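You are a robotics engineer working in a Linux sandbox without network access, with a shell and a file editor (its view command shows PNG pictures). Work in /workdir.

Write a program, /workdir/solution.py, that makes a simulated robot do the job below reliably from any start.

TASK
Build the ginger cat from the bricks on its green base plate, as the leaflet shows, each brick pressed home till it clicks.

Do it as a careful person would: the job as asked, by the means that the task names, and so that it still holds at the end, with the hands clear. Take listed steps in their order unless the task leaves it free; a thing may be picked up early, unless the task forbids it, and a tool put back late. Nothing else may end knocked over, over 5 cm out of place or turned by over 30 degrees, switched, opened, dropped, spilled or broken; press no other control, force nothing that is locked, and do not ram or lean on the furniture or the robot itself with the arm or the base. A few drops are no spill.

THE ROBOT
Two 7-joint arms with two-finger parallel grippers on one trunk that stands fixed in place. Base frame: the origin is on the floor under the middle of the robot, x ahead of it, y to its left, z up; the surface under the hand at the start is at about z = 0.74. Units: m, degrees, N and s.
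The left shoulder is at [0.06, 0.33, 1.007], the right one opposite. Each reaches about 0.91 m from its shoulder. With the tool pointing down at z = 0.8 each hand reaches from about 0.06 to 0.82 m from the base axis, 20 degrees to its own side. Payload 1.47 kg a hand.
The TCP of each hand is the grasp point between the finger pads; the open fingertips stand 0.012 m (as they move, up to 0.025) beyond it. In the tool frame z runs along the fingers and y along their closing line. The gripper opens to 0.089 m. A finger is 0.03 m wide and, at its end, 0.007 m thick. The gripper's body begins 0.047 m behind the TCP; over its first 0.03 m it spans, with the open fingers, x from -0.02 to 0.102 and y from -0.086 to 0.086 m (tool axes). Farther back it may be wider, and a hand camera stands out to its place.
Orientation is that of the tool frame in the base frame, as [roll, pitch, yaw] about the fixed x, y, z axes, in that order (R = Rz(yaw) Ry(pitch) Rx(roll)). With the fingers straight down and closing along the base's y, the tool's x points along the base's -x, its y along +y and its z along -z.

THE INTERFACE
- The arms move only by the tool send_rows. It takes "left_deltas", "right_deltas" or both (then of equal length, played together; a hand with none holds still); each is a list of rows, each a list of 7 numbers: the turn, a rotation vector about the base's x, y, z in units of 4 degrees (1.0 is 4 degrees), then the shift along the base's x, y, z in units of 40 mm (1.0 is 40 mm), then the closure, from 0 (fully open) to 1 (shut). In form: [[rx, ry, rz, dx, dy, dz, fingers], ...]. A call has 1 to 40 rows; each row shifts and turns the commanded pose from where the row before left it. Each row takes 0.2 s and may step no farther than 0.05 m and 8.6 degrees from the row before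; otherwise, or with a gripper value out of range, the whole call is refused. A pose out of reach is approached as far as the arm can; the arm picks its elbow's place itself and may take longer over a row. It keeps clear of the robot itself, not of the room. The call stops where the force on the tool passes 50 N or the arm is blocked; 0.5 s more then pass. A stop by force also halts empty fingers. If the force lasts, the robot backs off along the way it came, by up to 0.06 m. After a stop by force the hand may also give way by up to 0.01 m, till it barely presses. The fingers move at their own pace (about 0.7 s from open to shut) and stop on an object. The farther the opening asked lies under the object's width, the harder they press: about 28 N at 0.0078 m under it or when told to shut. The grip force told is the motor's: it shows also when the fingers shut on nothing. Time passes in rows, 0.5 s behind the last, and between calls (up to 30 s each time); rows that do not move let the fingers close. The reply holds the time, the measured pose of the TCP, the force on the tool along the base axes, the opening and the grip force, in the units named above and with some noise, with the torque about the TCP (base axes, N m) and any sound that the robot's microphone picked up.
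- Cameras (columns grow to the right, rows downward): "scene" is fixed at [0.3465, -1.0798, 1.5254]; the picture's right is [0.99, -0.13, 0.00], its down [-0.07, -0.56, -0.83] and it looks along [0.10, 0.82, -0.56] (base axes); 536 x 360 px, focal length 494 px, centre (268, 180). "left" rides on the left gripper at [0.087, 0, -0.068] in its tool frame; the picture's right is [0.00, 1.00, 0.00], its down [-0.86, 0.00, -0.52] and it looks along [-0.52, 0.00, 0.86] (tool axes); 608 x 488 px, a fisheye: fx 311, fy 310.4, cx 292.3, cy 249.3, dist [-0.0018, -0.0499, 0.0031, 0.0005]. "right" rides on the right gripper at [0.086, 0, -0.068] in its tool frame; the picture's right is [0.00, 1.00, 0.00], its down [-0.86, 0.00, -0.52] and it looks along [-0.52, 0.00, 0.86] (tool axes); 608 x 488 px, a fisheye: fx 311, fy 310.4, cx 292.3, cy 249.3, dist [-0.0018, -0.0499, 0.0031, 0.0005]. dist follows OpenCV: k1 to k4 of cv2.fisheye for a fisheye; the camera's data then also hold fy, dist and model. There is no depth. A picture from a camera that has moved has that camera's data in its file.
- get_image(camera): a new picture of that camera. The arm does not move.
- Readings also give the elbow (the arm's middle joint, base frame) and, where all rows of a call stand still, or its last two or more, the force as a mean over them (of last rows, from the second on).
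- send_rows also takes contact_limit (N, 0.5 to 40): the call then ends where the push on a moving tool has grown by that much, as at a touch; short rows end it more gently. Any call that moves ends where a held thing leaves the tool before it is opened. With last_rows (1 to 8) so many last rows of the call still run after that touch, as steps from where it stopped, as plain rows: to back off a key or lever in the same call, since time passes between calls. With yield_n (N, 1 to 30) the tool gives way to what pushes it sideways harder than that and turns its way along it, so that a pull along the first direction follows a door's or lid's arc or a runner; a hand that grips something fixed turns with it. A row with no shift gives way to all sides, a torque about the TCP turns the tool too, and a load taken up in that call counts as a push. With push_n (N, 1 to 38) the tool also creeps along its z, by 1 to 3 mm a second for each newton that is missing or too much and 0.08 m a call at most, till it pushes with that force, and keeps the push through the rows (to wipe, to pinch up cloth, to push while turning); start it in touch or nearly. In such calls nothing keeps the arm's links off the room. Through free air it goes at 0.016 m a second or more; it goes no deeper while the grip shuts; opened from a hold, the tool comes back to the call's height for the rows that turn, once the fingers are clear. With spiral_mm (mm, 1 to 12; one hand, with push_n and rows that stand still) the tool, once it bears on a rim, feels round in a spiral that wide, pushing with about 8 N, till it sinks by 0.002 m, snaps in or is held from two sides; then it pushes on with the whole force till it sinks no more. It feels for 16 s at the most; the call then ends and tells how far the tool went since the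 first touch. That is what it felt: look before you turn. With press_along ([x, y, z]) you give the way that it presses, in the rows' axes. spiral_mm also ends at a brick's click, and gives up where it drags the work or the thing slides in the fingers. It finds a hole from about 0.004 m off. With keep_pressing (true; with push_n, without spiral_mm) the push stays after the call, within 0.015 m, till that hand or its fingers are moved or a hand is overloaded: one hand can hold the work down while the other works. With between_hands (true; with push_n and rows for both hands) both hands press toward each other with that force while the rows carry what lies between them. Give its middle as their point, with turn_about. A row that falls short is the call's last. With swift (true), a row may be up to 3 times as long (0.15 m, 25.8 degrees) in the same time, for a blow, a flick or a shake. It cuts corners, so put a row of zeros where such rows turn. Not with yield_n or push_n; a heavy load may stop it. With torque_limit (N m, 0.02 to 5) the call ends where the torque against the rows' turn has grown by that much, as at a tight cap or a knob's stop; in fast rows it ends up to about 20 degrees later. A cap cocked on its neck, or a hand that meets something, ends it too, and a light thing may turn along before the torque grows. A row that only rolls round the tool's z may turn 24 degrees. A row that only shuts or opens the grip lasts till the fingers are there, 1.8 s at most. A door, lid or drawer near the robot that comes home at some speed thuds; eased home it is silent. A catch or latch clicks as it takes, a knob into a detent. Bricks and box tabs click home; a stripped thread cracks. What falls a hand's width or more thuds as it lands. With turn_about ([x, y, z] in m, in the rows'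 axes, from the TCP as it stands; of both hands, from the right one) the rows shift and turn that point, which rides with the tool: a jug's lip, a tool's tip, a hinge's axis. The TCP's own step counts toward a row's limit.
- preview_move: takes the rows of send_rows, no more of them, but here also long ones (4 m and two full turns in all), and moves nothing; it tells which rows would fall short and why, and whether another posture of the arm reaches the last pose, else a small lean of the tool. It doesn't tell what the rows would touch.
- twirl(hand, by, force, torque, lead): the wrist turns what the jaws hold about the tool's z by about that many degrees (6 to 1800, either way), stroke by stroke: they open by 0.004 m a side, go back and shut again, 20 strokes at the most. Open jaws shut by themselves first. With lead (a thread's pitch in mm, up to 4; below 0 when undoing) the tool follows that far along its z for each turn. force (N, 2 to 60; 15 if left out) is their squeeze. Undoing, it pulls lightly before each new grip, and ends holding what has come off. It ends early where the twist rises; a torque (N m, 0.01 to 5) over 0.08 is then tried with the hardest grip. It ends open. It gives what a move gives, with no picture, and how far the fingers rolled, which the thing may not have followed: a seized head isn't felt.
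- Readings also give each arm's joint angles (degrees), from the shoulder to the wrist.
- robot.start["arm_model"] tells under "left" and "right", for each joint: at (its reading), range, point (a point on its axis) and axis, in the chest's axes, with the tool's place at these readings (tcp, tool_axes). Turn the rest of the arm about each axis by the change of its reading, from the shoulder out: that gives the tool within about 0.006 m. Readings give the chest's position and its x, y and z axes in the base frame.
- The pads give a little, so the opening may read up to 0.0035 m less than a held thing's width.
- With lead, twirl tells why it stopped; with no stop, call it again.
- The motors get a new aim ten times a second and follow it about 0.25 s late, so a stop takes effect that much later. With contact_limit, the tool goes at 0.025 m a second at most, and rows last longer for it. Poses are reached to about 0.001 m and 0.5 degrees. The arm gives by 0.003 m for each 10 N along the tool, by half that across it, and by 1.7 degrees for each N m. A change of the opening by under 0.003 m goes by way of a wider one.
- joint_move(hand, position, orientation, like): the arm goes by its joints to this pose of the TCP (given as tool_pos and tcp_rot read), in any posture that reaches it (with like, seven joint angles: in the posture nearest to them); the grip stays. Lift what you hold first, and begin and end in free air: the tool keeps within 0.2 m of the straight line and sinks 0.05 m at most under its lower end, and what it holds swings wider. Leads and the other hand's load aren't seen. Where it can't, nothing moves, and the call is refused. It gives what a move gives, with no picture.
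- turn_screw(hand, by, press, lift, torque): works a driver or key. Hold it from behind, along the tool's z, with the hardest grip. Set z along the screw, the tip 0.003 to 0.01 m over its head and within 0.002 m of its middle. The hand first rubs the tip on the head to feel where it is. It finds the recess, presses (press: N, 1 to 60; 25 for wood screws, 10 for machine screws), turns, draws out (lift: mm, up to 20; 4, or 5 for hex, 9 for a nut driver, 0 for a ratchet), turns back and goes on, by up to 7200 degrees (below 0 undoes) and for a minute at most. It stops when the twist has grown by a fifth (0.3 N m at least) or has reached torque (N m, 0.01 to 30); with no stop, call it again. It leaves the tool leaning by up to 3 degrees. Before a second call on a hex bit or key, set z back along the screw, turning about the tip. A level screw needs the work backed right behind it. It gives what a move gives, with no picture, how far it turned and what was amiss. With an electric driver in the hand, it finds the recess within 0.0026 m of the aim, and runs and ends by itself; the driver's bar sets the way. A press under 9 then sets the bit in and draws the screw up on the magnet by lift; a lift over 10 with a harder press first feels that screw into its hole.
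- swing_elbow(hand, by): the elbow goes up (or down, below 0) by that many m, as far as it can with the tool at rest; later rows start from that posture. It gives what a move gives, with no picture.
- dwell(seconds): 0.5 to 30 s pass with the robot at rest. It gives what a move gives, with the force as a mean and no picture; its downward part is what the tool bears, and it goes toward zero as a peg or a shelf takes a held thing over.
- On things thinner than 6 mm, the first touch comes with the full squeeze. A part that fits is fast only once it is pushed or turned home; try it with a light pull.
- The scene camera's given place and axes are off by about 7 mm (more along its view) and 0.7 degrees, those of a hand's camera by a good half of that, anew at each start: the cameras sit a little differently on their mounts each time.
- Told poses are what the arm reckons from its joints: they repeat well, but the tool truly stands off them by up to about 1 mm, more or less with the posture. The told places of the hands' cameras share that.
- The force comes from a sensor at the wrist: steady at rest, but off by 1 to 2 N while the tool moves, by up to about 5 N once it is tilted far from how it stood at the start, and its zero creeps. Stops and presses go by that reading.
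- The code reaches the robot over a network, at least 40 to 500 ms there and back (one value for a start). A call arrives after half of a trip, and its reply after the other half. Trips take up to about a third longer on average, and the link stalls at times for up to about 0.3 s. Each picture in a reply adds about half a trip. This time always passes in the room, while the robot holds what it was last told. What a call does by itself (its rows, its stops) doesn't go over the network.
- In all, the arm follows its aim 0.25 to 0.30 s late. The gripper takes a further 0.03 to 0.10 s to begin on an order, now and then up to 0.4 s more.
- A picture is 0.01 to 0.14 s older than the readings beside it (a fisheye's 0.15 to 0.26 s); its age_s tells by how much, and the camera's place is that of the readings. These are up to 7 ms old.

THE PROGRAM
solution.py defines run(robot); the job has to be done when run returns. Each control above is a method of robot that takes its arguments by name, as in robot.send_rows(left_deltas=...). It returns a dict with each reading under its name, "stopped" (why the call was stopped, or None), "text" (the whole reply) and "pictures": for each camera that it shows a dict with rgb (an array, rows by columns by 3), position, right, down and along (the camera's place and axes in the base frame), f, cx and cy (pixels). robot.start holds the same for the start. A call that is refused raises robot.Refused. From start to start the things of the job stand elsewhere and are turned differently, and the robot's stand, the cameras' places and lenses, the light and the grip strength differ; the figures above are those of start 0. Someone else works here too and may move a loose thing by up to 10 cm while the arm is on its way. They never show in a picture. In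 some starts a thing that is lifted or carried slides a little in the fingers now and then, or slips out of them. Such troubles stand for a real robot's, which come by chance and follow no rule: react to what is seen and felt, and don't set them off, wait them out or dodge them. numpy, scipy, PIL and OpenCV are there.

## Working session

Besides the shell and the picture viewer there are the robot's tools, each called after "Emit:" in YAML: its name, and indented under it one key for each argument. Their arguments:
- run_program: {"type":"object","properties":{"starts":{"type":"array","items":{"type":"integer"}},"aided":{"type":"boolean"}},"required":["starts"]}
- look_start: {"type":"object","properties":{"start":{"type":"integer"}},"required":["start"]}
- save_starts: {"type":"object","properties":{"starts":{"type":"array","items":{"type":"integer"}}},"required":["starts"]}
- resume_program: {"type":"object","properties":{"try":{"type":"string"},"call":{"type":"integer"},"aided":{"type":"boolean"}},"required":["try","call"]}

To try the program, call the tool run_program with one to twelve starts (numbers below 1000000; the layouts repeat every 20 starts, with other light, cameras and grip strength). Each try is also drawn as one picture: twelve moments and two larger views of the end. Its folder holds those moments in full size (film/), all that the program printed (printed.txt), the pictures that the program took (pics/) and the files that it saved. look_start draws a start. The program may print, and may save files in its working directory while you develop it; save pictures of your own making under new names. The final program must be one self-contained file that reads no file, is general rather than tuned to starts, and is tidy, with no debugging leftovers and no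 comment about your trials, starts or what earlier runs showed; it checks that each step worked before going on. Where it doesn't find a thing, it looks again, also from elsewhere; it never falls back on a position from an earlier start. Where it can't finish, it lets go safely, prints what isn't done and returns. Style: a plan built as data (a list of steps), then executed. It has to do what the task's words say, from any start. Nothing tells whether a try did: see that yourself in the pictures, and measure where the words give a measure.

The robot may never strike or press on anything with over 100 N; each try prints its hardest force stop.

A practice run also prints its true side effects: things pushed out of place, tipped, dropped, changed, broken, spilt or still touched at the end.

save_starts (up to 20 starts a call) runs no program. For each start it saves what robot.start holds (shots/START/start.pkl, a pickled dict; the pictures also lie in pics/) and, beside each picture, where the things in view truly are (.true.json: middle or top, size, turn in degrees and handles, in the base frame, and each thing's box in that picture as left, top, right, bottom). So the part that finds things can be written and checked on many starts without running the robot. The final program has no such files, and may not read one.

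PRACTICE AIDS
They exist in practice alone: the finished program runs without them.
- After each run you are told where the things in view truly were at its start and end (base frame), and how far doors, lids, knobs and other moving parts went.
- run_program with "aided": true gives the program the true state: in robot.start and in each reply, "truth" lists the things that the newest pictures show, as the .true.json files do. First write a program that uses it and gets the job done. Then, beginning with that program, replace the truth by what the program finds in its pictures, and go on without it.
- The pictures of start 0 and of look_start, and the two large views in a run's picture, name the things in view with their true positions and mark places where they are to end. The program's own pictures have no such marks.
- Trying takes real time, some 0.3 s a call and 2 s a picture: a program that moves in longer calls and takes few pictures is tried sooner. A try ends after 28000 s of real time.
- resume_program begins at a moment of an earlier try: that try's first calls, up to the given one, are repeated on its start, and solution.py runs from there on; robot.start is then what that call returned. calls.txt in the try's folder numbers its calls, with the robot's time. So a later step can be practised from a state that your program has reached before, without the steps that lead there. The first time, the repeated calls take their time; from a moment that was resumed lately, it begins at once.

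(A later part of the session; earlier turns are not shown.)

```bash
cd /workdir; sed -n 420,800p dev/p4_job.py
```

```text
                cost = grip_cost + (roll / 5) ** 2 + cost_of(arm, pick, obstacles)
                ways.append(Way(cost + easiest + RELAY, arm, brick, grip, pick, None))
                if roll == 0:
                    ways.append(Way(cost + seat_cost, arm, brick, grip, pick, seat @ grip))
        return ranked(ways)

    def choose(self, ways):
        """The best of the ways that the arm can follow to its end."""
        for way in ranked(ways)[:20]:
            arm = way.arm
            onward = [] if way.goal is None else self.route(arm, way.pick, way.goal)
            for afresh in [True] if arm.wound_up or arm.resting else [False, True]:
                self.make_way(None if afresh else arm)
                if arm.reaches(self.route(arm, arm.tool, way.pick) + onward):
                    trace("way", way.cost, arm.side, way.brick.kind, way.brick.middle, "twist", arm.twist(way.pick), None if way.goal is None else arm.twist(way.goal), "lean", np.degrees(np.arcsin(way.grip[:2, 2])))  # DEV
                    return way
        raise Mishap("no hand can get at the brick")

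    def pick(self, way):
        """Look at the brick from close by, grip it and lift it."""
        arm, table = way.arm, self.table
        arm.closure = AJAR
        self.travel(arm, arm.drawn_in(raised(way.pick, LOOK)))
        seen = table.note_bricks(arm.look())
        if way.brick in table.bricks:
            table.bricks.remove(way.brick)
        brick = next((b for b in seen if b.kind == way.brick.kind and norm(b.middle - way.brick.middle) < 0.008), None)
        if brick is None or not brick.sure:
            table.clues.append(way.brick.middle)
            raise Mishap("the brick is not where it was seen")
        tool = min(picks_of(brick, way.grip), key=lambda pick: norm(turn_of(pick @ inv(way.pick))))
        trace("close-up", (brick.middle - way.brick.middle) * 1000, turn_of(tool @ inv(way.pick))[2], brick.agreement, "room", clearance(tool, table.obstacles(table.built, brick)), np.array(list(brick.votes.values())))  # DEV
        if norm(turn_of(tool @ inv(way.pick))) > 10 or clearance(tool, table.obstacles(table.built, brick)) < 0.001:
            raise Mishap("the brick cannot be gripped as planned")
        arm.move(raised(tool, 0.03), stride=0.02)
        if arm.feel(tool, 6):
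            raise Mishap("the fingers met something beside the brick")
        arm.grip(SHUT)
        trace("gripped", arm.read("opening"), arm.read("gripper_force"), arm.read("contact_force"), (inv(tool) @ arm.tool)[:3, 3] * 1000, turn_of(inv(tool) @ arm.tool))  # DEV
        off = inv(arm.tool) @ tool
        meant = pose(off[:3, 3] * (1, 0, 1), turn_of(off) * EY) @ inv(way.grip)
        arm.brick, arm.held = brick, meant
        if (abs(arm.read("opening") - 2 * brick.body.half[1]) > 0.003 or not self.note_held(arm, arm.look(), lifted=False)
                or norm((arm.held - meant)[:3, 3]) > 0.004):
            self.let_go(arm)
            raise Mishap("the fingers did not close on the brick's sides")
        table.bricks.remove(brick)
        brick.place = tool @ inv(way.grip)
        arm.move(arm.drawn_in(raised(tool, 0.03)), stride=0.015)

    def pick_stray(self, brick):
        """Lift a brick that lies anyhow, with the grip that lets it be set down nearest to upright; returns the arm."""
        obstacles, ways = self.table.obstacles(self.table.built), []
        for cost, tool in stray_grips(brick):
            cost += best_landing(brick.shape, inv(tool) @ brick.place)[0]
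            ways += [Way(cost + cost_of(arm, tool, obstacles), arm, brick, inv(brick.place) @ tool, tool, None)
                     for arm in self.arms]
        _, arm, _, grip, tool, _ = self.choose(ways)
        arm.closure = AJAR
        self.travel(arm, arm.drawn_in(raised(tool, 0.04)))
        if arm.feel(tool, 6) and norm((arm.tool - tool)[:3, 3]) > 0.003:
            raise Mishap("the fingers met something beside the fallen brick")
        arm.grip(SHUT)
        trace("gripped stray", arm.read("opening"), np.ptp(brick.points @ tool[:3, 1]), "tool z", tool[:3, 2], "landing", best_landing(brick.shape, inv(grip))[0])  # DEV
        if abs(arm.read("opening") - np.ptp(brick.points @ tool[:3, 1])) > 0.006:
            self.let_go(arm)
            raise Mishap("the fingers did not close on the fallen brick")
        arm.brick, arm.held = brick, inv(grip)
        arm.move(arm.drawn_in(raised(tool, 0.03)), stride=0.015)
        return arm

    def places_for(self, arm):
        """Free places for the held brick, upright if the grip allows; first those from which it is easy to fetch."""
        table, brick = self.table, copy(arm.brick)
        step, obstacles, options = table.steps_for(brick.kind)[0], table.obstacles(table.built), []
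        lying = best_landing(brick.shape, arm.held)[1] if table.astray else ALONE

        def promise(entry):
            spot, room = entry
            far = max(norm(spot - each.shoulder[:2]) for each in self.arms)
            return min(room - norm(brick.body.half), 0.035) - 0.3 * max(far - 0.6, 0)

        for (spot, _), yaw in product(sorted(table.free_spots(), key=promise)[::-3], range(0, 360, 45)):
            brick.place = upright(*spot, TABLE, yaw)
            cost = cost_of(arm, brick.place @ lying @ inv(arm.held), obstacles)
            if cost < np.inf and brick.gap(obstacles).min() > 0.008:
                onward = min([way.cost for way in self.ways(brick, step, PLAN, [0])] + [100])
                options.append((cost + onward, brick.place @ lying))
                if len(options) == 32:
                    break
        return [place for _, place in sorted(options, key=lambda option: option[0])]

    def put_down(self, arm):
        """Set the held brick on a free place, or else back where it was."""
        table, brick, former = self.table, copy(arm.brick), arm.brick.place
        for place in self.places_for(arm) + [former]:
            brick.place, tool = place, place @ inv(arm.held)
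            if not arm.reaches(self.route(arm, arm.tool, tool)):
                continue
            self.travel(arm, arm.drawn_in(raised(tool, LOOK)))
            if not table.astray:
                view = arm.look()
                self.note_held(arm, view)
                table.note_bricks(view, self.in_hand(arm))
            if place is not former and brick.gap(table.obstacles(table.built)).min() < 0.006:
                continue
            trace("put down", arm.side, brick.kind, place[:2, 3], "FORMER" * (place is former), "tilt", np.degrees(np.arccos(min(place[2, 2], 1))), "tool z", tool[:3, 2], arm.read("joint angles").round())  # DEV
            tool = place @ inv(arm.held)
            arm.move(raised(tool, 0.03), stride=0.02)
            arm.feel(raised(tool, -min(0.002, underside(tool) - TABLE)), 4)
            if table.astray:
                table.clues.append(brick.middle)
            else:
                table.bricks.append(brick)
            self.let_go(arm)
            return
        raise Mishap("there is no free place for the brick")

    def let_go(self, arm):
        arm.brick = None
        arm.grip(AJAR)
        arm.move(arm.drawn_in(arm.tool @ pose(-0.038 * EZ)), stride=0.012, rest=2)

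    def make_room(self):
        """Move the bricks away that no hand could get at beside the finished cat."""
        for step in PLAN[len(self.table.built) + 1:]:
            for brick in self.table.stock(step):
                if brick in self.table.bricks and norm(brick.middle - self.table.plate[:3, 3]) < 0.2:
                    now, later = self.ways(brick, step, self.table.built), self.ways(brick, step, PLAN)
                    if now and (not later or later[0].cost > now[0].cost + RELAY):
                        way = self.choose([way for way in now if way.goal is None])
                        self.pick(way)
                        self.put_down(way.arm)

    def fetch(self, step):
        """Get the step's brick into a hand that can build it in; returns that arm."""
        for _ in range(3):
            self.find_bricks([step])
            bricks = self.table.stock(step)
            if not bricks:
                self.table.astray = step
                raise Mishap("no such brick stands on the table")
            way = self.choose(way for brick in bricks for way in self.ways(brick, step, self.table.built))
            self.pick(way)
            if way.goal is not None:
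                return way.arm
            self.put_down(way.arm)
        raise Mishap("the brick could not be brought to the plate")

    # ------------------------------------------------ building

    @staticmethod
    def note_held(arm, view, lifted=True):
        """Measure how the brick sits in the fingers; whether it sits square."""
        arm.held, square = fit_held(view, arm.brick.shape, arm.held, lifted)
        return square

    def measure_seat(self, arm, step, view):
        """The pose of the step's seat, or None; the held brick is measured in the same picture."""
        if not self.note_held(arm, view):
            raise Mishap("the brick sits askew in the fingers")
        plate = self.table.note_plate(view, self.in_hand(arm))
        return None if plate is None else level(plate @ seat_of(step))

    def over(self, arm, step, seat, height, gap=0.002):
        """The tool's pose that holds the brick at a height over its seat, a gap away from its neighbour."""
        return pose(height * EZ - step.beside * gap * self.table.plate[:3, 0]) @ seat @ inv(arm.held)

    def line_up(self, arm, step):
        """Bring the held brick close over its seat; returns the seat's pose."""
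        def stays(seat, before):
            return seat is not None and norm((seat - before)[:3, 3]) < 0.006 and norm(turn_of(seat @ inv(before))) < 5

        for _ in range(5):
            expected = self.table.plate @ seat_of(step)
            high = self.table.top + 0.012 - expected[2, 3]
            self.travel(arm, self.over(arm, step, expected, high))
            first = self.measure_seat(arm, step, arm.look())
            if first is None:
                self.find_plate([arm])
            if not stays(first, expected):
                continue
            arm.move(self.over(arm, step, first, high - 0.004), stride=0.005, rest=0)
            if not arm.feel(self.over(arm, step, first, CLOSE), 5):
                seat = self.measure_seat(arm, step, arm.look())
                if stays(seat, first):
                    return seat
        raise Mishap("the brick could not be lined up with its seat")

    def bear_down(self, arm, most, wanted):
        """From just above a touch, press ever harder till so many bricks are home or one comes loose, then ease off.

        Returns the point on which the load bore.
        """
        unloaded, untwisted = arm.read("contact_force"), arm.read("moment")
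        arm.send([raised(arm.aim, -0.003)], 0.0012, 2)
        state(arm, unloaded, untwisted, "touch")  # DEV
        home, loads = self.ears.home, [0, 4, *np.linspace(7, most, 4), most]
        for before, load in zip(loads, loads[1:]):
            arm.bear(load, before, unloaded)
            state(arm, unloaded, untwisted, load)  # DEV
            if not home <= self.ears.home < wanted:
                break
        force, moment = arm.read("contact_force") - unloaded, arm.read("moment") - untwisted
        contact = arm.tool[:3, 3] + (np.cross(EZ, moment) - 0.028 * force) / max(force[2], 5)
        arm.bear(1, load, unloaded)
        state(arm, unloaded, untwisted, "eased")  # DEV
        return contact

    def press(self, arm, step, seat):
        """Lower the held brick onto its studs, along its neighbour's side if it has one, and press."""
        goal = self.over(arm, step, seat, 0.0083, -0.0002)
        goal = pose(-DRIFT * direction(bearing(arm.wrist(goal)))) @ goal
        arm.move(goal, stride=0.002, rest=2)
        arm.dev = seat, arm.held; state(arm, 0, 0, "hover")  # DEV
        for tolerance in (0.00053, 0.0006, 0.0007):
            arm.edge_down(goal, tolerance)
            state(arm, 0, 0, "edge")  # DEV
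        if norm((arm.tool - goal)[:2, 3]) > 0.0025 or norm(turn_of(inv(goal) @ arm.tool)) > 1.5:
            raise Mishap("the arm does not reach the seat")
        return self.bear_down(arm, step.force, len(self.table.built) + 1)

    def sticks(self, arm, view, lift):
        """Whether the plate has come up with the held brick."""
        lying, lifted = (fit_model(view, parts_of(self.table.built), raised(self.table.plate, z), self.in_hand(arm))
                         for z in (0, lift))
        trace("sticks?", lying[1], lying[0][2, 3] * 1000, lifted[1], lifted[0][2, 3] * 1000, arm.read("contact_force"))  # DEV
        return lifted[1] > max(lying[1] - 0.02, CONVINCING) and lifted[0][2, 3] > TABLE + 0.002

    def rests_at(self, arm, step):
        """How far a picture shows the held brick to be from its seat, or None."""
        view = arm.look()
        self.note_held(arm, view)
        plate = self.table.note_plate(view, self.in_hand(arm))
        if plate is not None: d = inv(plate @ seat_of(step)) @ view.tool @ arm.held; trace("seated?", d[:3, 3] * 1000, turn_of(d), "-")  # DEV
        return None if plate is None else (view.tool @ arm.held - plate @ seat_of(step))[:3, 3]

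    def set_on(self, arm, step):
        """Get the held brick onto its studs.

        A brick that misses rests on top of the studs, which tells how far from the camera it truly is. It rests there
        with the wall that is too far in, so the next aim is toward that wall.
        """
        seat, aside, home = self.line_up(arm, step), 0, self.ears.home
        for _ in range(5):
            contact = self.press(arm, step, seat @ pose(aside * EX))
            if self.ears.home > len(self.table.built):
                return
            off = self.rests_at(arm, step)
            if off is not None and norm(off) < 0.0022:
                return
            if off is not None and norm(off[:2]) < 0.004:
                sight = arm.mount[:3, 3] - apply(arm.held, arm.brick.body.middle)
                arm.held = pose(0.7 * np.clip(0.004 - off[2], -0.0015, 0.0015) * sight / abs(sight[2])) @ arm.held
            wall = (apply(inv(arm.tool @ arm.held), contact)[0] - step.hold * PITCH) / max(arm.brick.body.half)
            aside += 0.0005 * np.clip(2 * wall, -1, 1)
            trace("push", "miss", wall, "aside", aside * 1000)  # DEV
            rested = arm.aim
            arm.move(raised(rested, 0.007), stride=0.002, rest=2)
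            view = arm.look()
            if self.sticks(arm, view, 0.0055):
                arm.send([rested], 0.002, 1)
                return
            if self.ears.home < home:
                raise Mishap("a joint of the model came loose")
            before, seat = seat, self.measure_seat(arm, step, view)
            if seat is None or norm((seat - before)[:3, 3]) > 0.004:
                seat = self.line_up(arm, step)
        raise Mishap("the brick did not go onto its studs")

    def thumb(self, step, along):
        """Press on top of a built brick with the tips of the shut fingers, if they can get there."""
        table, seat = self.table, self.table.plate @ seat_of(step)
        spot = apply(seat, (along, 0, SHAPES[step.shape].height + STUD_HEIGHT))
        obstacles = table.obstacles(table.built)
        tools = [hand_pose(spot + (finger_reach(0) + 0.004) * EZ, yaw_of(seat) + heading) for heading in (0, 180)]
        cost, arm, tool = min(((cost_of(arm, tool, obstacles) + norm(tool - arm.tool), arm, tool)
                               for arm, tool in product(self.arms, tools)), key=lambda option: option[0])
        if cost == np.inf or obstacles[norm(obstacles[:, :2] - spot[:2], axis=1) < 0.021, 2].max() > spot[2] + 0.001:
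            return
        self.travel(arm, raised(tool, 0.015))
        if table.note_plate(arm.look()) is None or norm((table.plate @ seat_of(step) - seat)[:3, 3]) > 0.003:
            raise Mishap("the plate is not where it was seen")
        arm.grip(SHUT)
        arm.move(tool, stride=0.003, rest=2)
        arm.dev = seat, inv(raised(tool, -.004)) @ seat; trace("thumb", name_of(step))  # DEV
        self.bear_down(arm, min(step.force + 3, 24), len(table.built))
        arm.move(raised(tool, 0.015), stride=0.005)
        arm.grip(AJAR)

    def firm_up(self):
        """Press on the tops of the model, the newest first, till every built brick has clicked home."""
        for step in reversed(self.table.built):
            for along in THUMB_SPOTS.get(step.shape, [0]):
                if self.ears.home < len(self.table.built):
                    self.thumb(step, along)

    def add(self, step):
        """Fetch the step's brick and press it home."""
        arm = self.fetch(step)
        self.ears.home = min(self.ears.home, len(self.table.built))
        self.set_on(arm, step)
        self.table.built.append(step)
        self.let_go(arm)
        self.table.note_plate(arm.look())

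    def free_hands(self):
        for arm in self.arms:
            if arm.brick and arm.read("opening") < 0.004:
                self.table.clues.append(arm.tool[:3, 3])
                self.table.astray, arm.brick = self.table.steps_for(arm.brick.kind)[0], None
            if arm.wound_up:
                self.park(arm)
            if arm.brick:
                self.put_down(arm)
            arm.closure = min(arm.closure, AJAR)

    def retrieve(self):
        """Get the brick that has gone astray to stand on the table; each grip turns it by a quarter at most."""
        for _ in range(5):
            brick = self.find_stray()
            if brick is None:
                self.table.astray, self.table.examined = None, []
                return
            self.put_down(self.pick_stray(brick))
            self.free_hands()
        raise Mishap("a fallen brick could not be set upright")

    def recover(self):
        """After a mishap: empty the hands, retrieve a fallen brick and press home what has come loose."""
        self.free_hands()
        if self.table.astray:
            self.retrieve()
        self.firm_up()

    def build(self):
        self.survey()
        for step in PLAN:
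            for attempt in range(1, ATTEMPTS + 1):
                try:
                    trace("==", name_of(step))  # DEV
                    if any(arm.brick for arm in self.arms) or self.table.astray: attempt = max(attempt, 2)  # DEV
                    if attempt > 1:
                        self.recover()
                    if step not in self.table.built:
                        if step.height == 2 * BRICK:
                            self.make_room()
                        self.add(step)
                        self.firm_up()
                    if self.ears.home != len(self.table.built): print(f"{name_of(step)}: ledger {self.ears.home} of {len(self.table.built)}")  # DEV
                    break
                except Mishap as mishap:
                    print(f"{name_of(step)}: {mishap}")
                    trace("MISHAP", mishap)  # DEV
                    if attempt == ATTEMPTS:
                        raise

    def finish(self):
        """Let go of whatever is held, draw both hands back and tell what is not done."""
        with suppress(Mishap, self.robot.Refused):
            self.free_hands()
        for arm in self.arms:
            with suppress(Mishap, self.robot.Refused):
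                self.park(arm)
        missing, loose = PLAN[len(self.table.built):], len(self.table.built) - self.ears.home
        if missing:
            print("Not built:", ", ".join(map(name_of, missing)))
        if loose > 0:
            print(f"Not heard to click home: {loose} of the built bricks")
        if not missing and loose <= 0:
            print("The cat is built, and every brick has clicked home.")


def run(robot):
    job = Job(robot)
    try:
        job.build()
    except (Mishap, Hopeless, robot.Refused) as trouble:
        print("Stopped:", trouble)
    job.finish()
```

```bash
cd /workdir; cat dev/p3_arm.py; cat dev/drop.py; cat dev/devtail.py
```

```text
# ---------------------------------------------------------------------------------------------------- the arms

DOWN = pose(turn=(0, 180, 0))
WRIST, REACH = 0.247, 0.708
DRIFT = 0.00025  # how far the hand strays outward in the last millimetres of a descent
OPEN, AJAR, SHUT = 0.0, 0.48, 1.0
PLAIN_POSTURE = [-29, -35, 0, 140, 0, 75, -120]

# Boxes in the tool's frame round one half of the hand with its fingers ajar: finger, its root, linkage, body, camera,
# wrist.
HAND = np.array([((-0.015, 0.016, -0.25), (0.015, 0.0305, 0.0245)), ((-0.016, 0.016, -0.25), (0.016, 0.038, 0.005)),
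                 ((-0.02, 0, -0.25), (0.02, 0.066, -0.015)), ((-0.04, 0, -0.25), (0.04, 0.06, -0.047)),
                 ((0, 0, -0.25), (0.115, 0.025, -0.047)), ((-0.07, 0, -0.33), (0.07, 0.07, -0.16))])


class Mishap(Exception):
    """Something went wrong that a fresh look and another try may mend."""


class Hopeless(Exception):
    """The job cannot be finished."""


def hand_pose(place, heading):
    """The tool pointing down, its camera looking along the heading."""
    return upright(*place, heading) @ DOWN


def clearance(tool, points):
    """Least distance from the hand to the points."""
    points = apply(inv(tool), points[norm(points[:, :2] - tool[:2, 3], axis=1) < 0.2 + 0.2 * norm(tool[:2, 2])])
    points[:, 1] = abs(points[:, 1])
    outside = np.maximum(np.maximum(HAND[:, :1] - points, points - HAND[:, 1:]), 0)
    return norm(outside, axis=2).min(initial=0.1)


def underside(tool):
    """The height of the hand's lowest point, less a margin for all but the fingers."""
    reach = HAND * tool[2, :3]
    reach[..., 1] = -abs(reach[..., 1])
    finger, *others = tool[2, 3] + reach.min(1).sum(1)
    return min(finger, min(others) - 0.004)


class Ears:
    """Counts the bricks that are home: a brick clicks as it goes home and pops as it comes loose."""

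    def __init__(self):
        self.home = 0

    def listen(self, reply):
        for line in reply["text"].splitlines():
            if line.startswith("heard"):
                self.home += line.count("click") - line.count("pop")
        return reply


class Arm:
    """One arm with its readings and its camera.

    aim: the pose that it was last told; brick: what it holds; held, mount: that brick's pose and the camera's, in the
    tool's frame.
    """

    def __init__(self, robot, ears, side):
        self.robot, self.ears, self.side, self.reply = robot, ears, side, robot.start
        self.sign = 1 if side == "left" else -1
        self.shoulder = np.add(robot.start["chest position"], robot.start["arm_model"][side]["point"][0])
        self.rest = hand_pose((0.35, 0.47 * self.sign, 1.0), 90 * self.sign)
        camera = robot.start["pictures"][side]
        axes = Rotation.from_matrix(np.array([camera[axis] for axis in ("right", "down", "along")]).T)
        self.mount = inv(self.tool) @ pose(camera["position"], axes.as_rotvec(degrees=True))
        self.closure, self.aim = OPEN, self.tool
        self.brick = self.held = None

    def read(self, name):
        return np.array(self.reply[f"{self.side}_{name}"])

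    @property
    def tool(self):
        turn = Rotation.from_euler("xyz", self.read("tcp_rot"), degrees=True)
        return pose(self.read("tool_pos"), turn.as_rotvec(degrees=True))

    def look(self):
        picture = self.robot.get_image(camera=self.side)["pictures"][self.side]
        keep(self, picture)  # DEV
        return View(picture, self.tool, float(self.read("opening")), self.mount)

    def wrist(self, tool):
        """From the shoulder to the wrist."""
        return tool[:3, 3] - WRIST * tool[:3, 2] - self.shoulder

    def twist(self, tool):
        """The hand's turn against the arm. The last joint's range runs from about 0 to 340."""
        return 165 + wrap(self.sign * (bearing(tool[:3, 1]) - 90 - bearing(self.wrist(tool))) - 165)

    def strain(self, tool):
        """A cost that grows toward the limits of reach and twist and is infinite beyond them."""
        stretch, spare = norm(self.wrist(tool)), 168 - abs(self.twist(tool) - 172)
        if stretch > REACH or spare < 0:
            return np.inf
        return 2 * stretch + (max(stretch - 0.65, 0) / 0.03) ** 2 + (max(35 - spare, 0) / 18) ** 2

    def drawn_in(self, tool):
        """The pose, shifted level toward the shoulder if it is out of reach."""
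        wrist = self.wrist(tool)
        excess = norm(wrist[:2]) - np.sqrt(REACH ** 2 - wrist[2] ** 2)
        return pose(-max(excess, 0) * unit(wrist * (1, 1, 0))) @ tool

    def path(self, a, b, stride=0.04, swing=8):
        """Poses from a to b on a straight line, turning the way that the wrist allows."""
        yaw = wrap(bearing(self.wrist(b)) - bearing(self.wrist(a))) + self.sign * (self.twist(b) - self.twist(a))
        lean = turn_of(upright(0, 0, 0, -yaw) @ b @ inv(a))
        shift = (b - a)[:3, 3]
        count = int(max(norm(shift) / stride, (abs(yaw) + norm(lean)) / swing)) + 1
        return [upright(*(a[:3, 3] + t * shift), t * yaw) @ pose(turn=t * lean) @ pose(turn=turn_of(a))
                for t in np.arange(1, count + 1) / count]

    def rows(self, goals, stride, swing):
        poses = [self.aim]
        for goal in goals:
            poses += self.path(poses[-1], goal, stride, swing)
        return [[*map(float, turn_of(b @ inv(a)) / 4), *map(float, (b - a)[:3, 3] / 0.04), self.closure]
                for a, b in zip(poses, poses[1:])]

    def send(self, goals, stride, rest, **options):
        """Go through the goals, then stand still for some rows; whether the arm got through without a stop."""
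        rows = self.rows(goals, stride, 8) + [[0, 0, 0, 0, 0, 0, self.closure]] * rest
        for first in range(0, len(rows), 40):
            options[f"{self.side}_deltas"] = rows[first:first + 40]
            self.reply = self.ears.listen(self.robot.send_rows(**options))
            heard(self)  # DEV
            slipped = self.brick and self.read("opening") < 0.004
            if slipped or self.reply["stopped"]:
                self.aim = self.tool
                if slipped:
                    raise Mishap("the brick slipped out of the fingers")
                return False
        self.aim = [self.aim, *goals][-1]
        return True

    @property
    def resting(self):
        return norm((self.tool - self.rest)[:3, 3]) < 0.02

    @property
    def wound_up(self):
        """Whether the arm has wandered far from its plain posture."""
        return abs(self.read("joint angles")[[2, 4]]).max() > 50

    def raise_elbow(self):
        """Bring the elbow back above the arm if it has sunk aside."""
        angles = abs(self.read("joint angles"))
        if angles[4] > 20 and angles[2] < 85:
            trace("elbow", self.side, self.read("joint angles").round(), self.read("tool_pos"))  # DEV
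            with suppress(self.robot.Refused):
                self.reply = self.ears.listen(self.robot.swing_elbow(hand=self.side, by=0.2))
                heard(self); trace("   ->", self.read("joint angles").round(), (self.tool - self.aim)[:3, 3] * 1000, self.reply["clock"])  # DEV
                self.send([], 0, 2)

    def unwind(self):
        """At the place of rest, take the plain posture again."""
        if abs(self.read("joint angles")[[2, 4]]).max() > 20 or not self.resting:
            angles = Rotation.from_matrix(self.rest[:3, :3]).as_euler("xyz", degrees=True)
            trace("unwind", self.side, self.read("joint angles").round())  # DEV
            with suppress(self.robot.Refused):
                self.reply = self.ears.listen(self.robot.joint_move(
                    hand=self.side, position=self.rest[:3, 3].tolist(), orientation=angles.tolist(), like=PLAIN_POSTURE))
                self.aim = self.tool
                heard(self); trace("   ->", self.read("joint angles").round())  # DEV

    def trim(self, share):
        """Keep the aim true to the readings: by this share of a small gap, and by all that a gap is larger."""
        gap = np.r_[(self.tool - self.aim)[:3, 3], turn_of(self.tool @ inv(self.aim))]
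        usual = np.repeat([0.0008, 0.4], 3)
        if (abs(gap) > usual).any(): trace("   gap", gap[:3] * 1000, gap[3:])  # DEV
        gap -= (1 - share) * np.clip(gap, -usual, usual)
        self.aim = pose(self.aim[:3, 3] + gap[:3], gap[3:]) @ pose(turn=turn_of(self.aim))

    def reaches(self, goals):
        try:
            reply = self.robot.preview_move(**{f"{self.side}_deltas": self.rows(goals, 0.3, 45)})
        except self.robot.Refused:
            return False
        if "every row is in reach" not in reply["text"]: trace("preview", [l for l in reply["text"].splitlines() if "short" in l][:1])  # DEV
        return "every row is in reach" in reply["text"]

    def move(self, *goals, stride=0.04, rest=1, leeway=0.01):
        """Move through free air; it is a mishap to end farther than the leeway from the last goal."""
        for _ in range(2):
            if not self.send(goals, stride, rest):
                raise Mishap(f"the {self.side} arm was stopped: {self.reply['stopped']}")
            self.trim(0)
            goals = goals[-1:]
            if norm((self.tool - goals[0])[:3, 3]) < 0.002:
                return
        if norm((self.tool - goals[0])[:3, 3]) > leeway:
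            raise Mishap(f"the {self.side} arm fell short")

    def edge_down(self, goal, tolerance):
        """Go down by a millimetre, and sideways by as many whole ones as the tool is read to be off the goal."""
        error = (goal - self.tool)[:2, 3]
        self.send([pose((*np.round(error * (abs(error) > tolerance), 3), -0.001)) @ self.aim], 0.002, 2)

    def feel(self, goal, force):
        """Go slowly toward the goal; whether the hand touched something on the way."""
        return not self.send([goal], 0.003, 2, contact_limit=force)

    def bear(self, load, before, unloaded):
        """Change the load with which the hand bears straight down on something, from the one asked before.

        The arm is a spring: a load from below also drives the hand outward and tilts it. The aim makes up for that.
        """
        wrist = self.wrist(self.aim)
        square, axes = wrist[:2] @ wrist[:2], upright(0, 0, 0, bearing(wrist))[:3, :3]
        excess = (self.read("contact_force") - unloaded - load * EZ) @ axes
        shift = axes @ (excess * (0.26, 1.6 * square, 0.3 + 1.2 * square) - 0.26 * (load - before) * EX) / 1000
        lean = 0.047 * (load - before) * axes[:, 1]
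        self.send([pose(self.aim[:3, 3] + shift, lean) @ pose(turn=turn_of(self.aim))], 0.002, 2)

    def grip(self, closure):
        self.closure = closure
        self.send([], 0, 2)

def _build(self):
    self.survey()
    table = self.table
    rng = np.random.default_rng(int(table.plate[0, 3] * 1e5))
    k = [0, 1, 2, 3, 5][rng.integers(5)]
    for step in PLAN[:k]:
        for _ in range(3):
            try:
                trace("==", name_of(step)); self.recover(); self.add(step); break
            except Mishap as m: print(m)
    todo = list(table.bricks); todo.sort(key=lambda b: (b.shape == "2x2") + rng.random() * 2.5)
    for n, brick in enumerate(todo[:6]):
        try:
            trace("==", "drop", brick.shape, "x")
            brick = min(table.bricks, key=lambda b: norm(b.middle - brick.middle))
            step = table.steps_for(brick.kind)[0]
            way = self.choose([w for w in self.ways(brick, step._replace(beside=False), table.built) if w.goal is None])
            self.pick(way); arm = way.arm
            centre = np.mean(table.ground, 0)
            spots = sorted([s for s, room in table.free_spots() if room > .04 and norm(s - arm.shoulder[:2]) < 0.6 and s[0] > .3 and norm(s - table.plate[:2, 3]) > .16], key=lambda s: norm(s - centre))[:30]
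            spot = spots[rng.integers(len(spots))] if spots else brick.middle[:2]
            lean = rng.uniform(55, 85); where = "table"
            if n in (1, 4):
                where = rng.choice(["plate", "plate", "cat"])
                spot = apply(table.plate, (rng.uniform(-.04, .04), rng.choice([-.038, .038]) * (where == "plate"), 0))[:2]; lean = rng.choice([0, 0, 20]) * (where == "plate")
            heading = bearing(spot - arm.shoulder[:2]) + arm.sign * 20
            z = table.top + 0.045 if where != "table" else max(0.81 + 0.0017 * (lean - 55), table.top + 0.02)
            tool = arm.drawn_in(hand_pose((*spot, z), heading))
            self.travel(arm, tool)
            leaned = tool @ pose(turn=(0, -lean, 0))
            while clearance(leaned, table.obstacles(table.built)) < .01 or underside(leaned) < TABLE + .005: leaned = raised(leaned, .005)
            arm.send([raised(tool, leaned[2, 3] - z), leaned], 0.04, 1)
            arm.brick = None; arm.grip(0.3); arm.send([], 0, 3); arm.closure = AJAR
            arm.aim = arm.tool
            arm.move(raised(leaned, .02), raised(tool, leaned[2, 3] - z + 0.03))
            table.astray = step; table.clues.append(tool[:3, 3])
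        except (Mishap, self.robot.Refused) as m:
            print(m); where = "?"
        c0 = NCALL[0]
        for attempt in range(3):
            try:
                trace("==", "recover", brick.shape, where); self.recover(); break
            except Mishap as m: print("  ", m); trace("MISHAP", m)
            except Hopeless as m: print("  ", m); break
        print(c0, brick.kind, where, "LOST" if table.astray else "ok", NCALL[0] - c0)
        if table.astray or time.time() - T0 > 1800: break
    self.make_way(None)
Job.build = _build
Job.finish = lambda self: None


import pickle, time, traceback
LOG, T0 = [], time.time()
def _f(v):
    if isinstance(v, (float, np.floating)) or (isinstance(v, np.ndarray) and v.ndim == 0): return f"{float(v):.3g}"
    if isinstance(v, np.ndarray): return "[" + " ".join(f"{x:.3f}" if abs(v).max() < 1.0 and v.size == 3 and v[2] > .7 and v[0] > .1 else f"{x:.2f}" for x in v.ravel()) + "]"
    if isinstance(v, (list, tuple)): return "(" + " ".join(map(_f, v)) + ")"
    return str(v)
def trace(*a):
    if a[0] == "==": snapshot()
    with open("trace.txt", "a") as f: print(f"{NCALL[0]}/{len(LOG) - 1}", *map(_f, a), file=f)
NCALL, JOB = [0], []
def keep(arm, picture):
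    t = JOB[0].table
    pic = dict(picture); pic["rgb"] = cv2.imencode(".png", picture["rgb"])[1]
    LOG.append(dict(tag=TAG[0], truth=TRUTH[0], hand=arm.side, pic=pic, read={k: v for k, v in arm.reply.items() if k not in ("pictures", "truth")}, mount=arm.mount,
                    held=arm.held, shape=arm.brick and arm.brick.shape, plate=t.plate, leaflet=t.leaflet, built=len(t.built), bricks=[(b.kind, b.place) for b in t.bricks], call=NCALL[0]))
def heard(arm):
    extra = [l[:150] for l in arm.reply["text"].splitlines() if not l.startswith(("left", "right", "chest", "clock"))]
    if extra or arm.reply["stopped"]: trace("   !", arm.side, extra, arm.read("tool_pos"), arm.read("contact_force"), arm.read("opening"))
def state(arm, unloaded, untwisted, tag):
    seat, held = arm.dev
    d = inv(seat) @ arm.tool @ held
    f, m = arm.read("contact_force") - unloaded, arm.read("moment") - untwisted
    c = apply(inv(arm.tool @ held), arm.tool[:3, 3] + (np.cross(EZ, m) - 0.028 * f) / max(f[2], 2))[:2] * 1000
    extra = ("J", arm.read("joint angles").round().astype(int).tolist(), "t", arm.reply["clock"], int(time.time() - T0)) if tag == "hover" else () if tag == "edge" else ("F", f @ seat[:3, :3], "at", c.round().astype(int).tolist())
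    trace("     .", tag, d[:3, 3] * 1000, turn_of(d), *extra)
STATES = {}
def snapshot():
    j = JOB[0]; t = j.table
    plain = lambda b: b and {k: v for k, v in vars(b).items() if k != "body"}
    STATES[NCALL[0]] = pickle.dumps(dict(home=j.ears.home, table={**vars(t), "built": len(t.built), "astray": t.astray and tuple(t.astray), "bricks": [plain(b) for b in t.bricks]},
        arms=[{**{k: v for k, v in vars(a).items() if k not in ("robot", "reply", "ears")}, "brick": plain(a.brick)} for a in j.arms]))
class Proxy:
    def __init__(self, robot): self._r = robot
    def __getattr__(self, name):
        if name not in ("start", "Refused"): NCALL[0] += 1
        if name == "get_image":
            def get(**k):
                r = self._r.get_image(**k); TRUTH[:] = [r.get("truth")]; return r
            return get
        return getattr(self._r, name)
TRUTH, TAG = [None], [""]
_run, _init = run, Job.__init__
def _i(self, robot): _init(self, robot); JOB.append(self)
Job.__init__ = _i
def run(robot):
    try: _run(Proxy(robot))
    except Exception: print(traceback.format_exc()[-500:])
    finally:
        pickle.dump(STATES, open("states.pkl", "wb"))
        pickle.dump(LOG, open("log.pkl", "wb"))
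        print("built", len(JOB[0].table.built), "calls", NCALL[0], "pics", len(LOG), "real", int(time.time() - T0), "cpu", int(time.process_time()))
```

```bash
cd /workdir; cat dev/ed.py; sed -n 215,392p dev/p2_find.py
```

```text
def sub(f,a,b):
    s=open(f).read();assert s.count(a)==1,(s.count(a),a);open(f,'w').write(s.replace(a,b))
def between(f,a,b,new):
    s=open(f).read();i=s.index(a);j=s.index(b,i+1) if b else len(s);open(f,'w').write(s[:i]+new+s[j:])
        return None
    top = smooth[silhouette(view, brick.corners[brick.body.corners[:, 2] > 0.002], -1)]
    top = top if len(top) >= 8 else whole
    tones = np.r_[tone(top, 0, 0.15), tone(top, 0.4, 0.8), tone(around, 0.4, 0.9), 1]
    return {colour: tones @ weights for colour, weights in COLOURS.items()}


def fit_brick(view, shape, guess, half, turn, step):
    body = SHAPES[shape]
    place = search(view, body.edges[::2], turned(guess, range(0, body.symmetry, turn)), (half, half), step)
    edges = visible_edges(view, [(body, ALONE)], place)
    return Brick([view], shape, refine(view, edges, place, (0.003, 0.003, 0.0003, 0, 0, 5), (3, 2, 1.5, 1.5)))


def identify(view, spot):
    """The brick that best explains the picture round a spot, or None: small shapes first, then others on their studs."""
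    fits = [fit_brick(view, shape, upright(*spot[:2], TABLE, 0), 0.018, 10, 0.0018) for shape in ("flat", "2x2", "1x2", "round")]
    if best_of(fits).score < 0:
        return None
    for shape in ("2x2", "1x2", "slope", "2x4", "2x6"):
        fits.append(fit_brick(view, shape, best_of(fits[1:]).place, 2.5 * PITCH, 90, 0.51 * PITCH))
    votes = colour_votes(view, best_of(fits))
    if votes is None:
        return None
    for brick in fits:
        brick.votes = votes
    return best_of(brick for brick in fits
                   if votes[brick.colours[0]] > max(votes.values()) - 4 and brick.agreement > 0.3 and brick.studs > 0.15)


def sharpness(view):
    return np.minimum(norm(view.grain[0], axis=2) / 0.65, 1) ** 4


def blank(view, sharp, things):
    for shape, place in things:
        sharp[silhouette(view, apply(place, shape.corners), 6)] = 0


def busy_spots(view, sharp, least, count):
    """Spots just over the table round which sharp edges run several ways, the busiest first."""
    points, pixels, shown = level_map(view, TABLE + 0.017, 54)
    shown = cv2.erode(shown.astype(np.uint8), np.ones((3, 3), np.uint8)) > 0
    untried = cv2.erode(shown.astype(np.uint8), np.ones((11, 11), np.uint8)) > 0
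    ways = sample(unit(view.grain[0]), pixels)
    for _ in range(count):
        amount = sample(sharp, pixels) * shown
        one_way = norm(cv2.GaussianBlur(ways * amount[..., None], (0, 0), 6), axis=2)
        busy = (cv2.GaussianBlur(amount, (0, 0), 6) - one_way) * untried
        if busy.max() < least:
            return
        spot = points.reshape(-1, 3)[busy.argmax()]
        untried &= norm(points - spot, axis=2) > 0.022
        yield spot


def find_bricks(view, known):
    """The upright loose bricks that a view shows whole; known: (shape, pose) of the things that are something else."""
    sharp, bricks = sharpness(view), []
    blank(view, sharp, known)
    for spot in busy_spots(view, sharp, 0.1, 30):
        brick = identify(view, spot)
        if brick:
            blank(view, sharp, [(brick.body, brick.place)])
            bricks.append(brick)
    return [a for a in bricks
            if view.shows(a.corners).mean() > 0.8 and not any(b.score > a.score and a.overlaps(b) for b in bricks)]


def grounded(body, turn):
    """The pose of a brick that is turned so, with its middle over the origin and its lowest point level with it."""
    m = pose(turn=turn)
    return pose((*-apply(m, body.middle)[:2], -apply(m, body.edges[:, 0])[:, 2].min())) @ m


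def resting_poses(body):
    """The different ways in which a brick can lie on one of its faces."""
    return [grounded(body, np.degrees(np.arccos(-face[2])) * direction(bearing(face) + 90))
            for face in body.faces if abs(face[2]) == 1 or bearing(face) % 360 < body.symmetry]


def stray_spots(view, model, known):
    """Spots on the table and on the model where a view may show a fallen brick."""
    plate, sharp = model[0][1], sharpness(view)
    blank(view, sharp, model)
    foreign = silhouette(view, apply(plate, PLATE.corners), -2) & ~plate_green(view.rgb)
    sharp[cv2.morphologyEx(foreign.astype(np.uint8), cv2.MORPH_OPEN, np.ones((7, 7), np.uint8)) > 0] = 1
    blank(view, sharp, model[1:] + known)
    spots = []
    for spot in busy_spots(view, sharp, 0.04, 6):
        outside = max(abs(apply(inv(plate), spot)[:2]) - PLATE.half)
        if outside > -0.01:
            spots.append((*spot[:2], TABLE))
        if outside < 0.02:
            spots.append((*spot[:2], TABLE + FLAT + STUD_HEIGHT))
    if norm(view.eye - plate[:3, 3]) < 0.35:
        points = np.concatenate([apply(place, shape.edges[:, 0]) for shape, place in model])
        for spot in apply(plate, grid(np.arange(-3, 4) * PITCH, [0], [0])):
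            spots.append((*spot[:2], points[norm(points[:, :2] - spot[:2], axis=1) < 0.012, 2].max()))
    return spots


def fit_strays(views, shape, spots, scene):
    """The bricks of this shape, on any of their faces, that the views together show at these spots.

    scene: (shape, pose) of the plate and the known bricks. Edges of these that show where the brick would cover them
    count against it.
    """
    body, solids = SHAPES[shape], scene[1:]
    half, turn = 0.004 + body.half.max(), 0.16 / body.half.max()
    leeway = (0.003, 0.003, 0.004, 6, 6, 5) if len(views) > 1 else (0.003, 0.003, 0.001, 3, 3, 5)
    explained = [np.zeros(view.rgb.shape[:2]) for view in views]
    for view, image in zip(views, explained):
        edges = visible_edges(view, scene, ALONE)
        columns, rows = np.round(view.project(edges[:, 0])).astype(int).T
        image[rows, columns] = supports(view, edges, ALONE) - 0.1

    def fit(lying, place):
        for reaches in ((4, 3), (2, 1.5)):
            groups = [(view, visible_edges(view, [(body, lying)], place, near)) for view in views]
            place = nudge(place, align(groups, lambda x: [(nudge(place, x), view.camera) for view in views], leeway, reaches))
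        brick = Brick(views, shape, place @ lying, near)
        brick.score -= sum(image[silhouette(view, brick.corners, 1)].sum() for view, image in zip(views, explained))
        return brick

    def possible(brick):
        green = min(mean_of(plate_green(view.rgb[silhouette(view, brick.corners)])) for view in views)
        return green < 0.25 and not any(other.encloses(m, brick.middle) for other, m in solids)

    for spot in spots:
        near, fits = [(other, m) for other, m in solids if norm(m[:2, 3] - spot[:2]) < 0.15], []
        for view, lying in product(views, resting_poses(body)):
            few = moved(body.edges, lying)[::1 + len(body.edges) // 160]
            guess = search(view, few, turned(upright(*spot, 0), np.arange(0, 360, turn)), (half, half), 0.002)
            fits += [fit(lying, place) for place in turned(guess, (0, 180))]
        brick = best_of(filter(possible, fits))
        if brick and brick.agreement > 0.35 and brick.score > 12 * len(views):
            yield brick


class Leaflet:
    """Edge model of the leaning A3 leaflet with its ruled panels. Origin: middle of its foot; x points to its back."""

    def __init__(self):
        up, face = np.array([0.5, 0, 0.866]), np.array([-0.866, 0, 0.5])
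        lines = [((-0.21, v), (0.21, v)) for v in (0, 0, 0.297)]
        lines += [((y, 0), (y, 0.297)) for y in (-0.21, 0.21)]
        lines += [((-0.2, v), (0.2, v)) for v in (0.008, 0.094, 0.181, 0.267)]
        lines += [((y, 0.094), (y, 0.267)) for y in (-0.1005, 0, 0.1005)]
        lines += [((y, 0.008), (y, 0.094)) for y in (-0.05, 0.1005)]
        self.edges = np.array([edge for (y0, v0), (y1, v1) in lines
                               for edge in line_samples(y0 * EY + v0 * up, y1 * EY + v1 * up, face, face, 0.015)])
        self.corners = np.array([(x, y, z) for x, z in ((0, 0), (0.149, 0.257), (0.17, 0)) for y in spread(0.21, 0.06)])
        self.points = grid(spread(0.21, 0.015), np.linspace(0, 0.297, 21)) @ np.array([EY, up])


LEAFLET = Leaflet()


def find_leaflet(views):
    """The leaflet's pose, or None: a coarse search over the far part of the table, then a fit."""
    spots = grid(np.arange(0.45, 1.0, 0.008), np.arange(-0.6, 0.6, 0.016), [TABLE])
    guesses = []
    for yaw in range(-40, 41, 2):
        edges = moved(LEAFLET.edges[::4], upright(0, 0, 0, yaw))
        total = sum(view.support(*view.across(spots[:, None] + edges[:, 0], edges[:, 1]), 3).sum(1) for view in views)
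        guesses += [(total[i], upright(*spots[i], yaw)) for i in np.argsort(total)[-2:]]
    best = 10, None
    for _, guess in sorted(guesses, key=lambda g: -g[0])[:8]:
        groups = [(view, LEAFLET.edges[view.shows(apply(guess, LEAFLET.edges[:, 0]))]) for view in views]
        place = nudge(guess, align(groups, lambda x: [(nudge(guess, x), view.camera) for view in views],
                                   (0.01, 0.01, 0.002, 0, 0.5, 2), (6, 4, 3, 2)))
        score = sum(len(edges) * (agreement(view, edges, place) - CONVINCING) for view, edges in groups)
        if score > best[0]:
            best = score, place
    trace("leaflet score", best[0])  # DEV
    return best[1]
```

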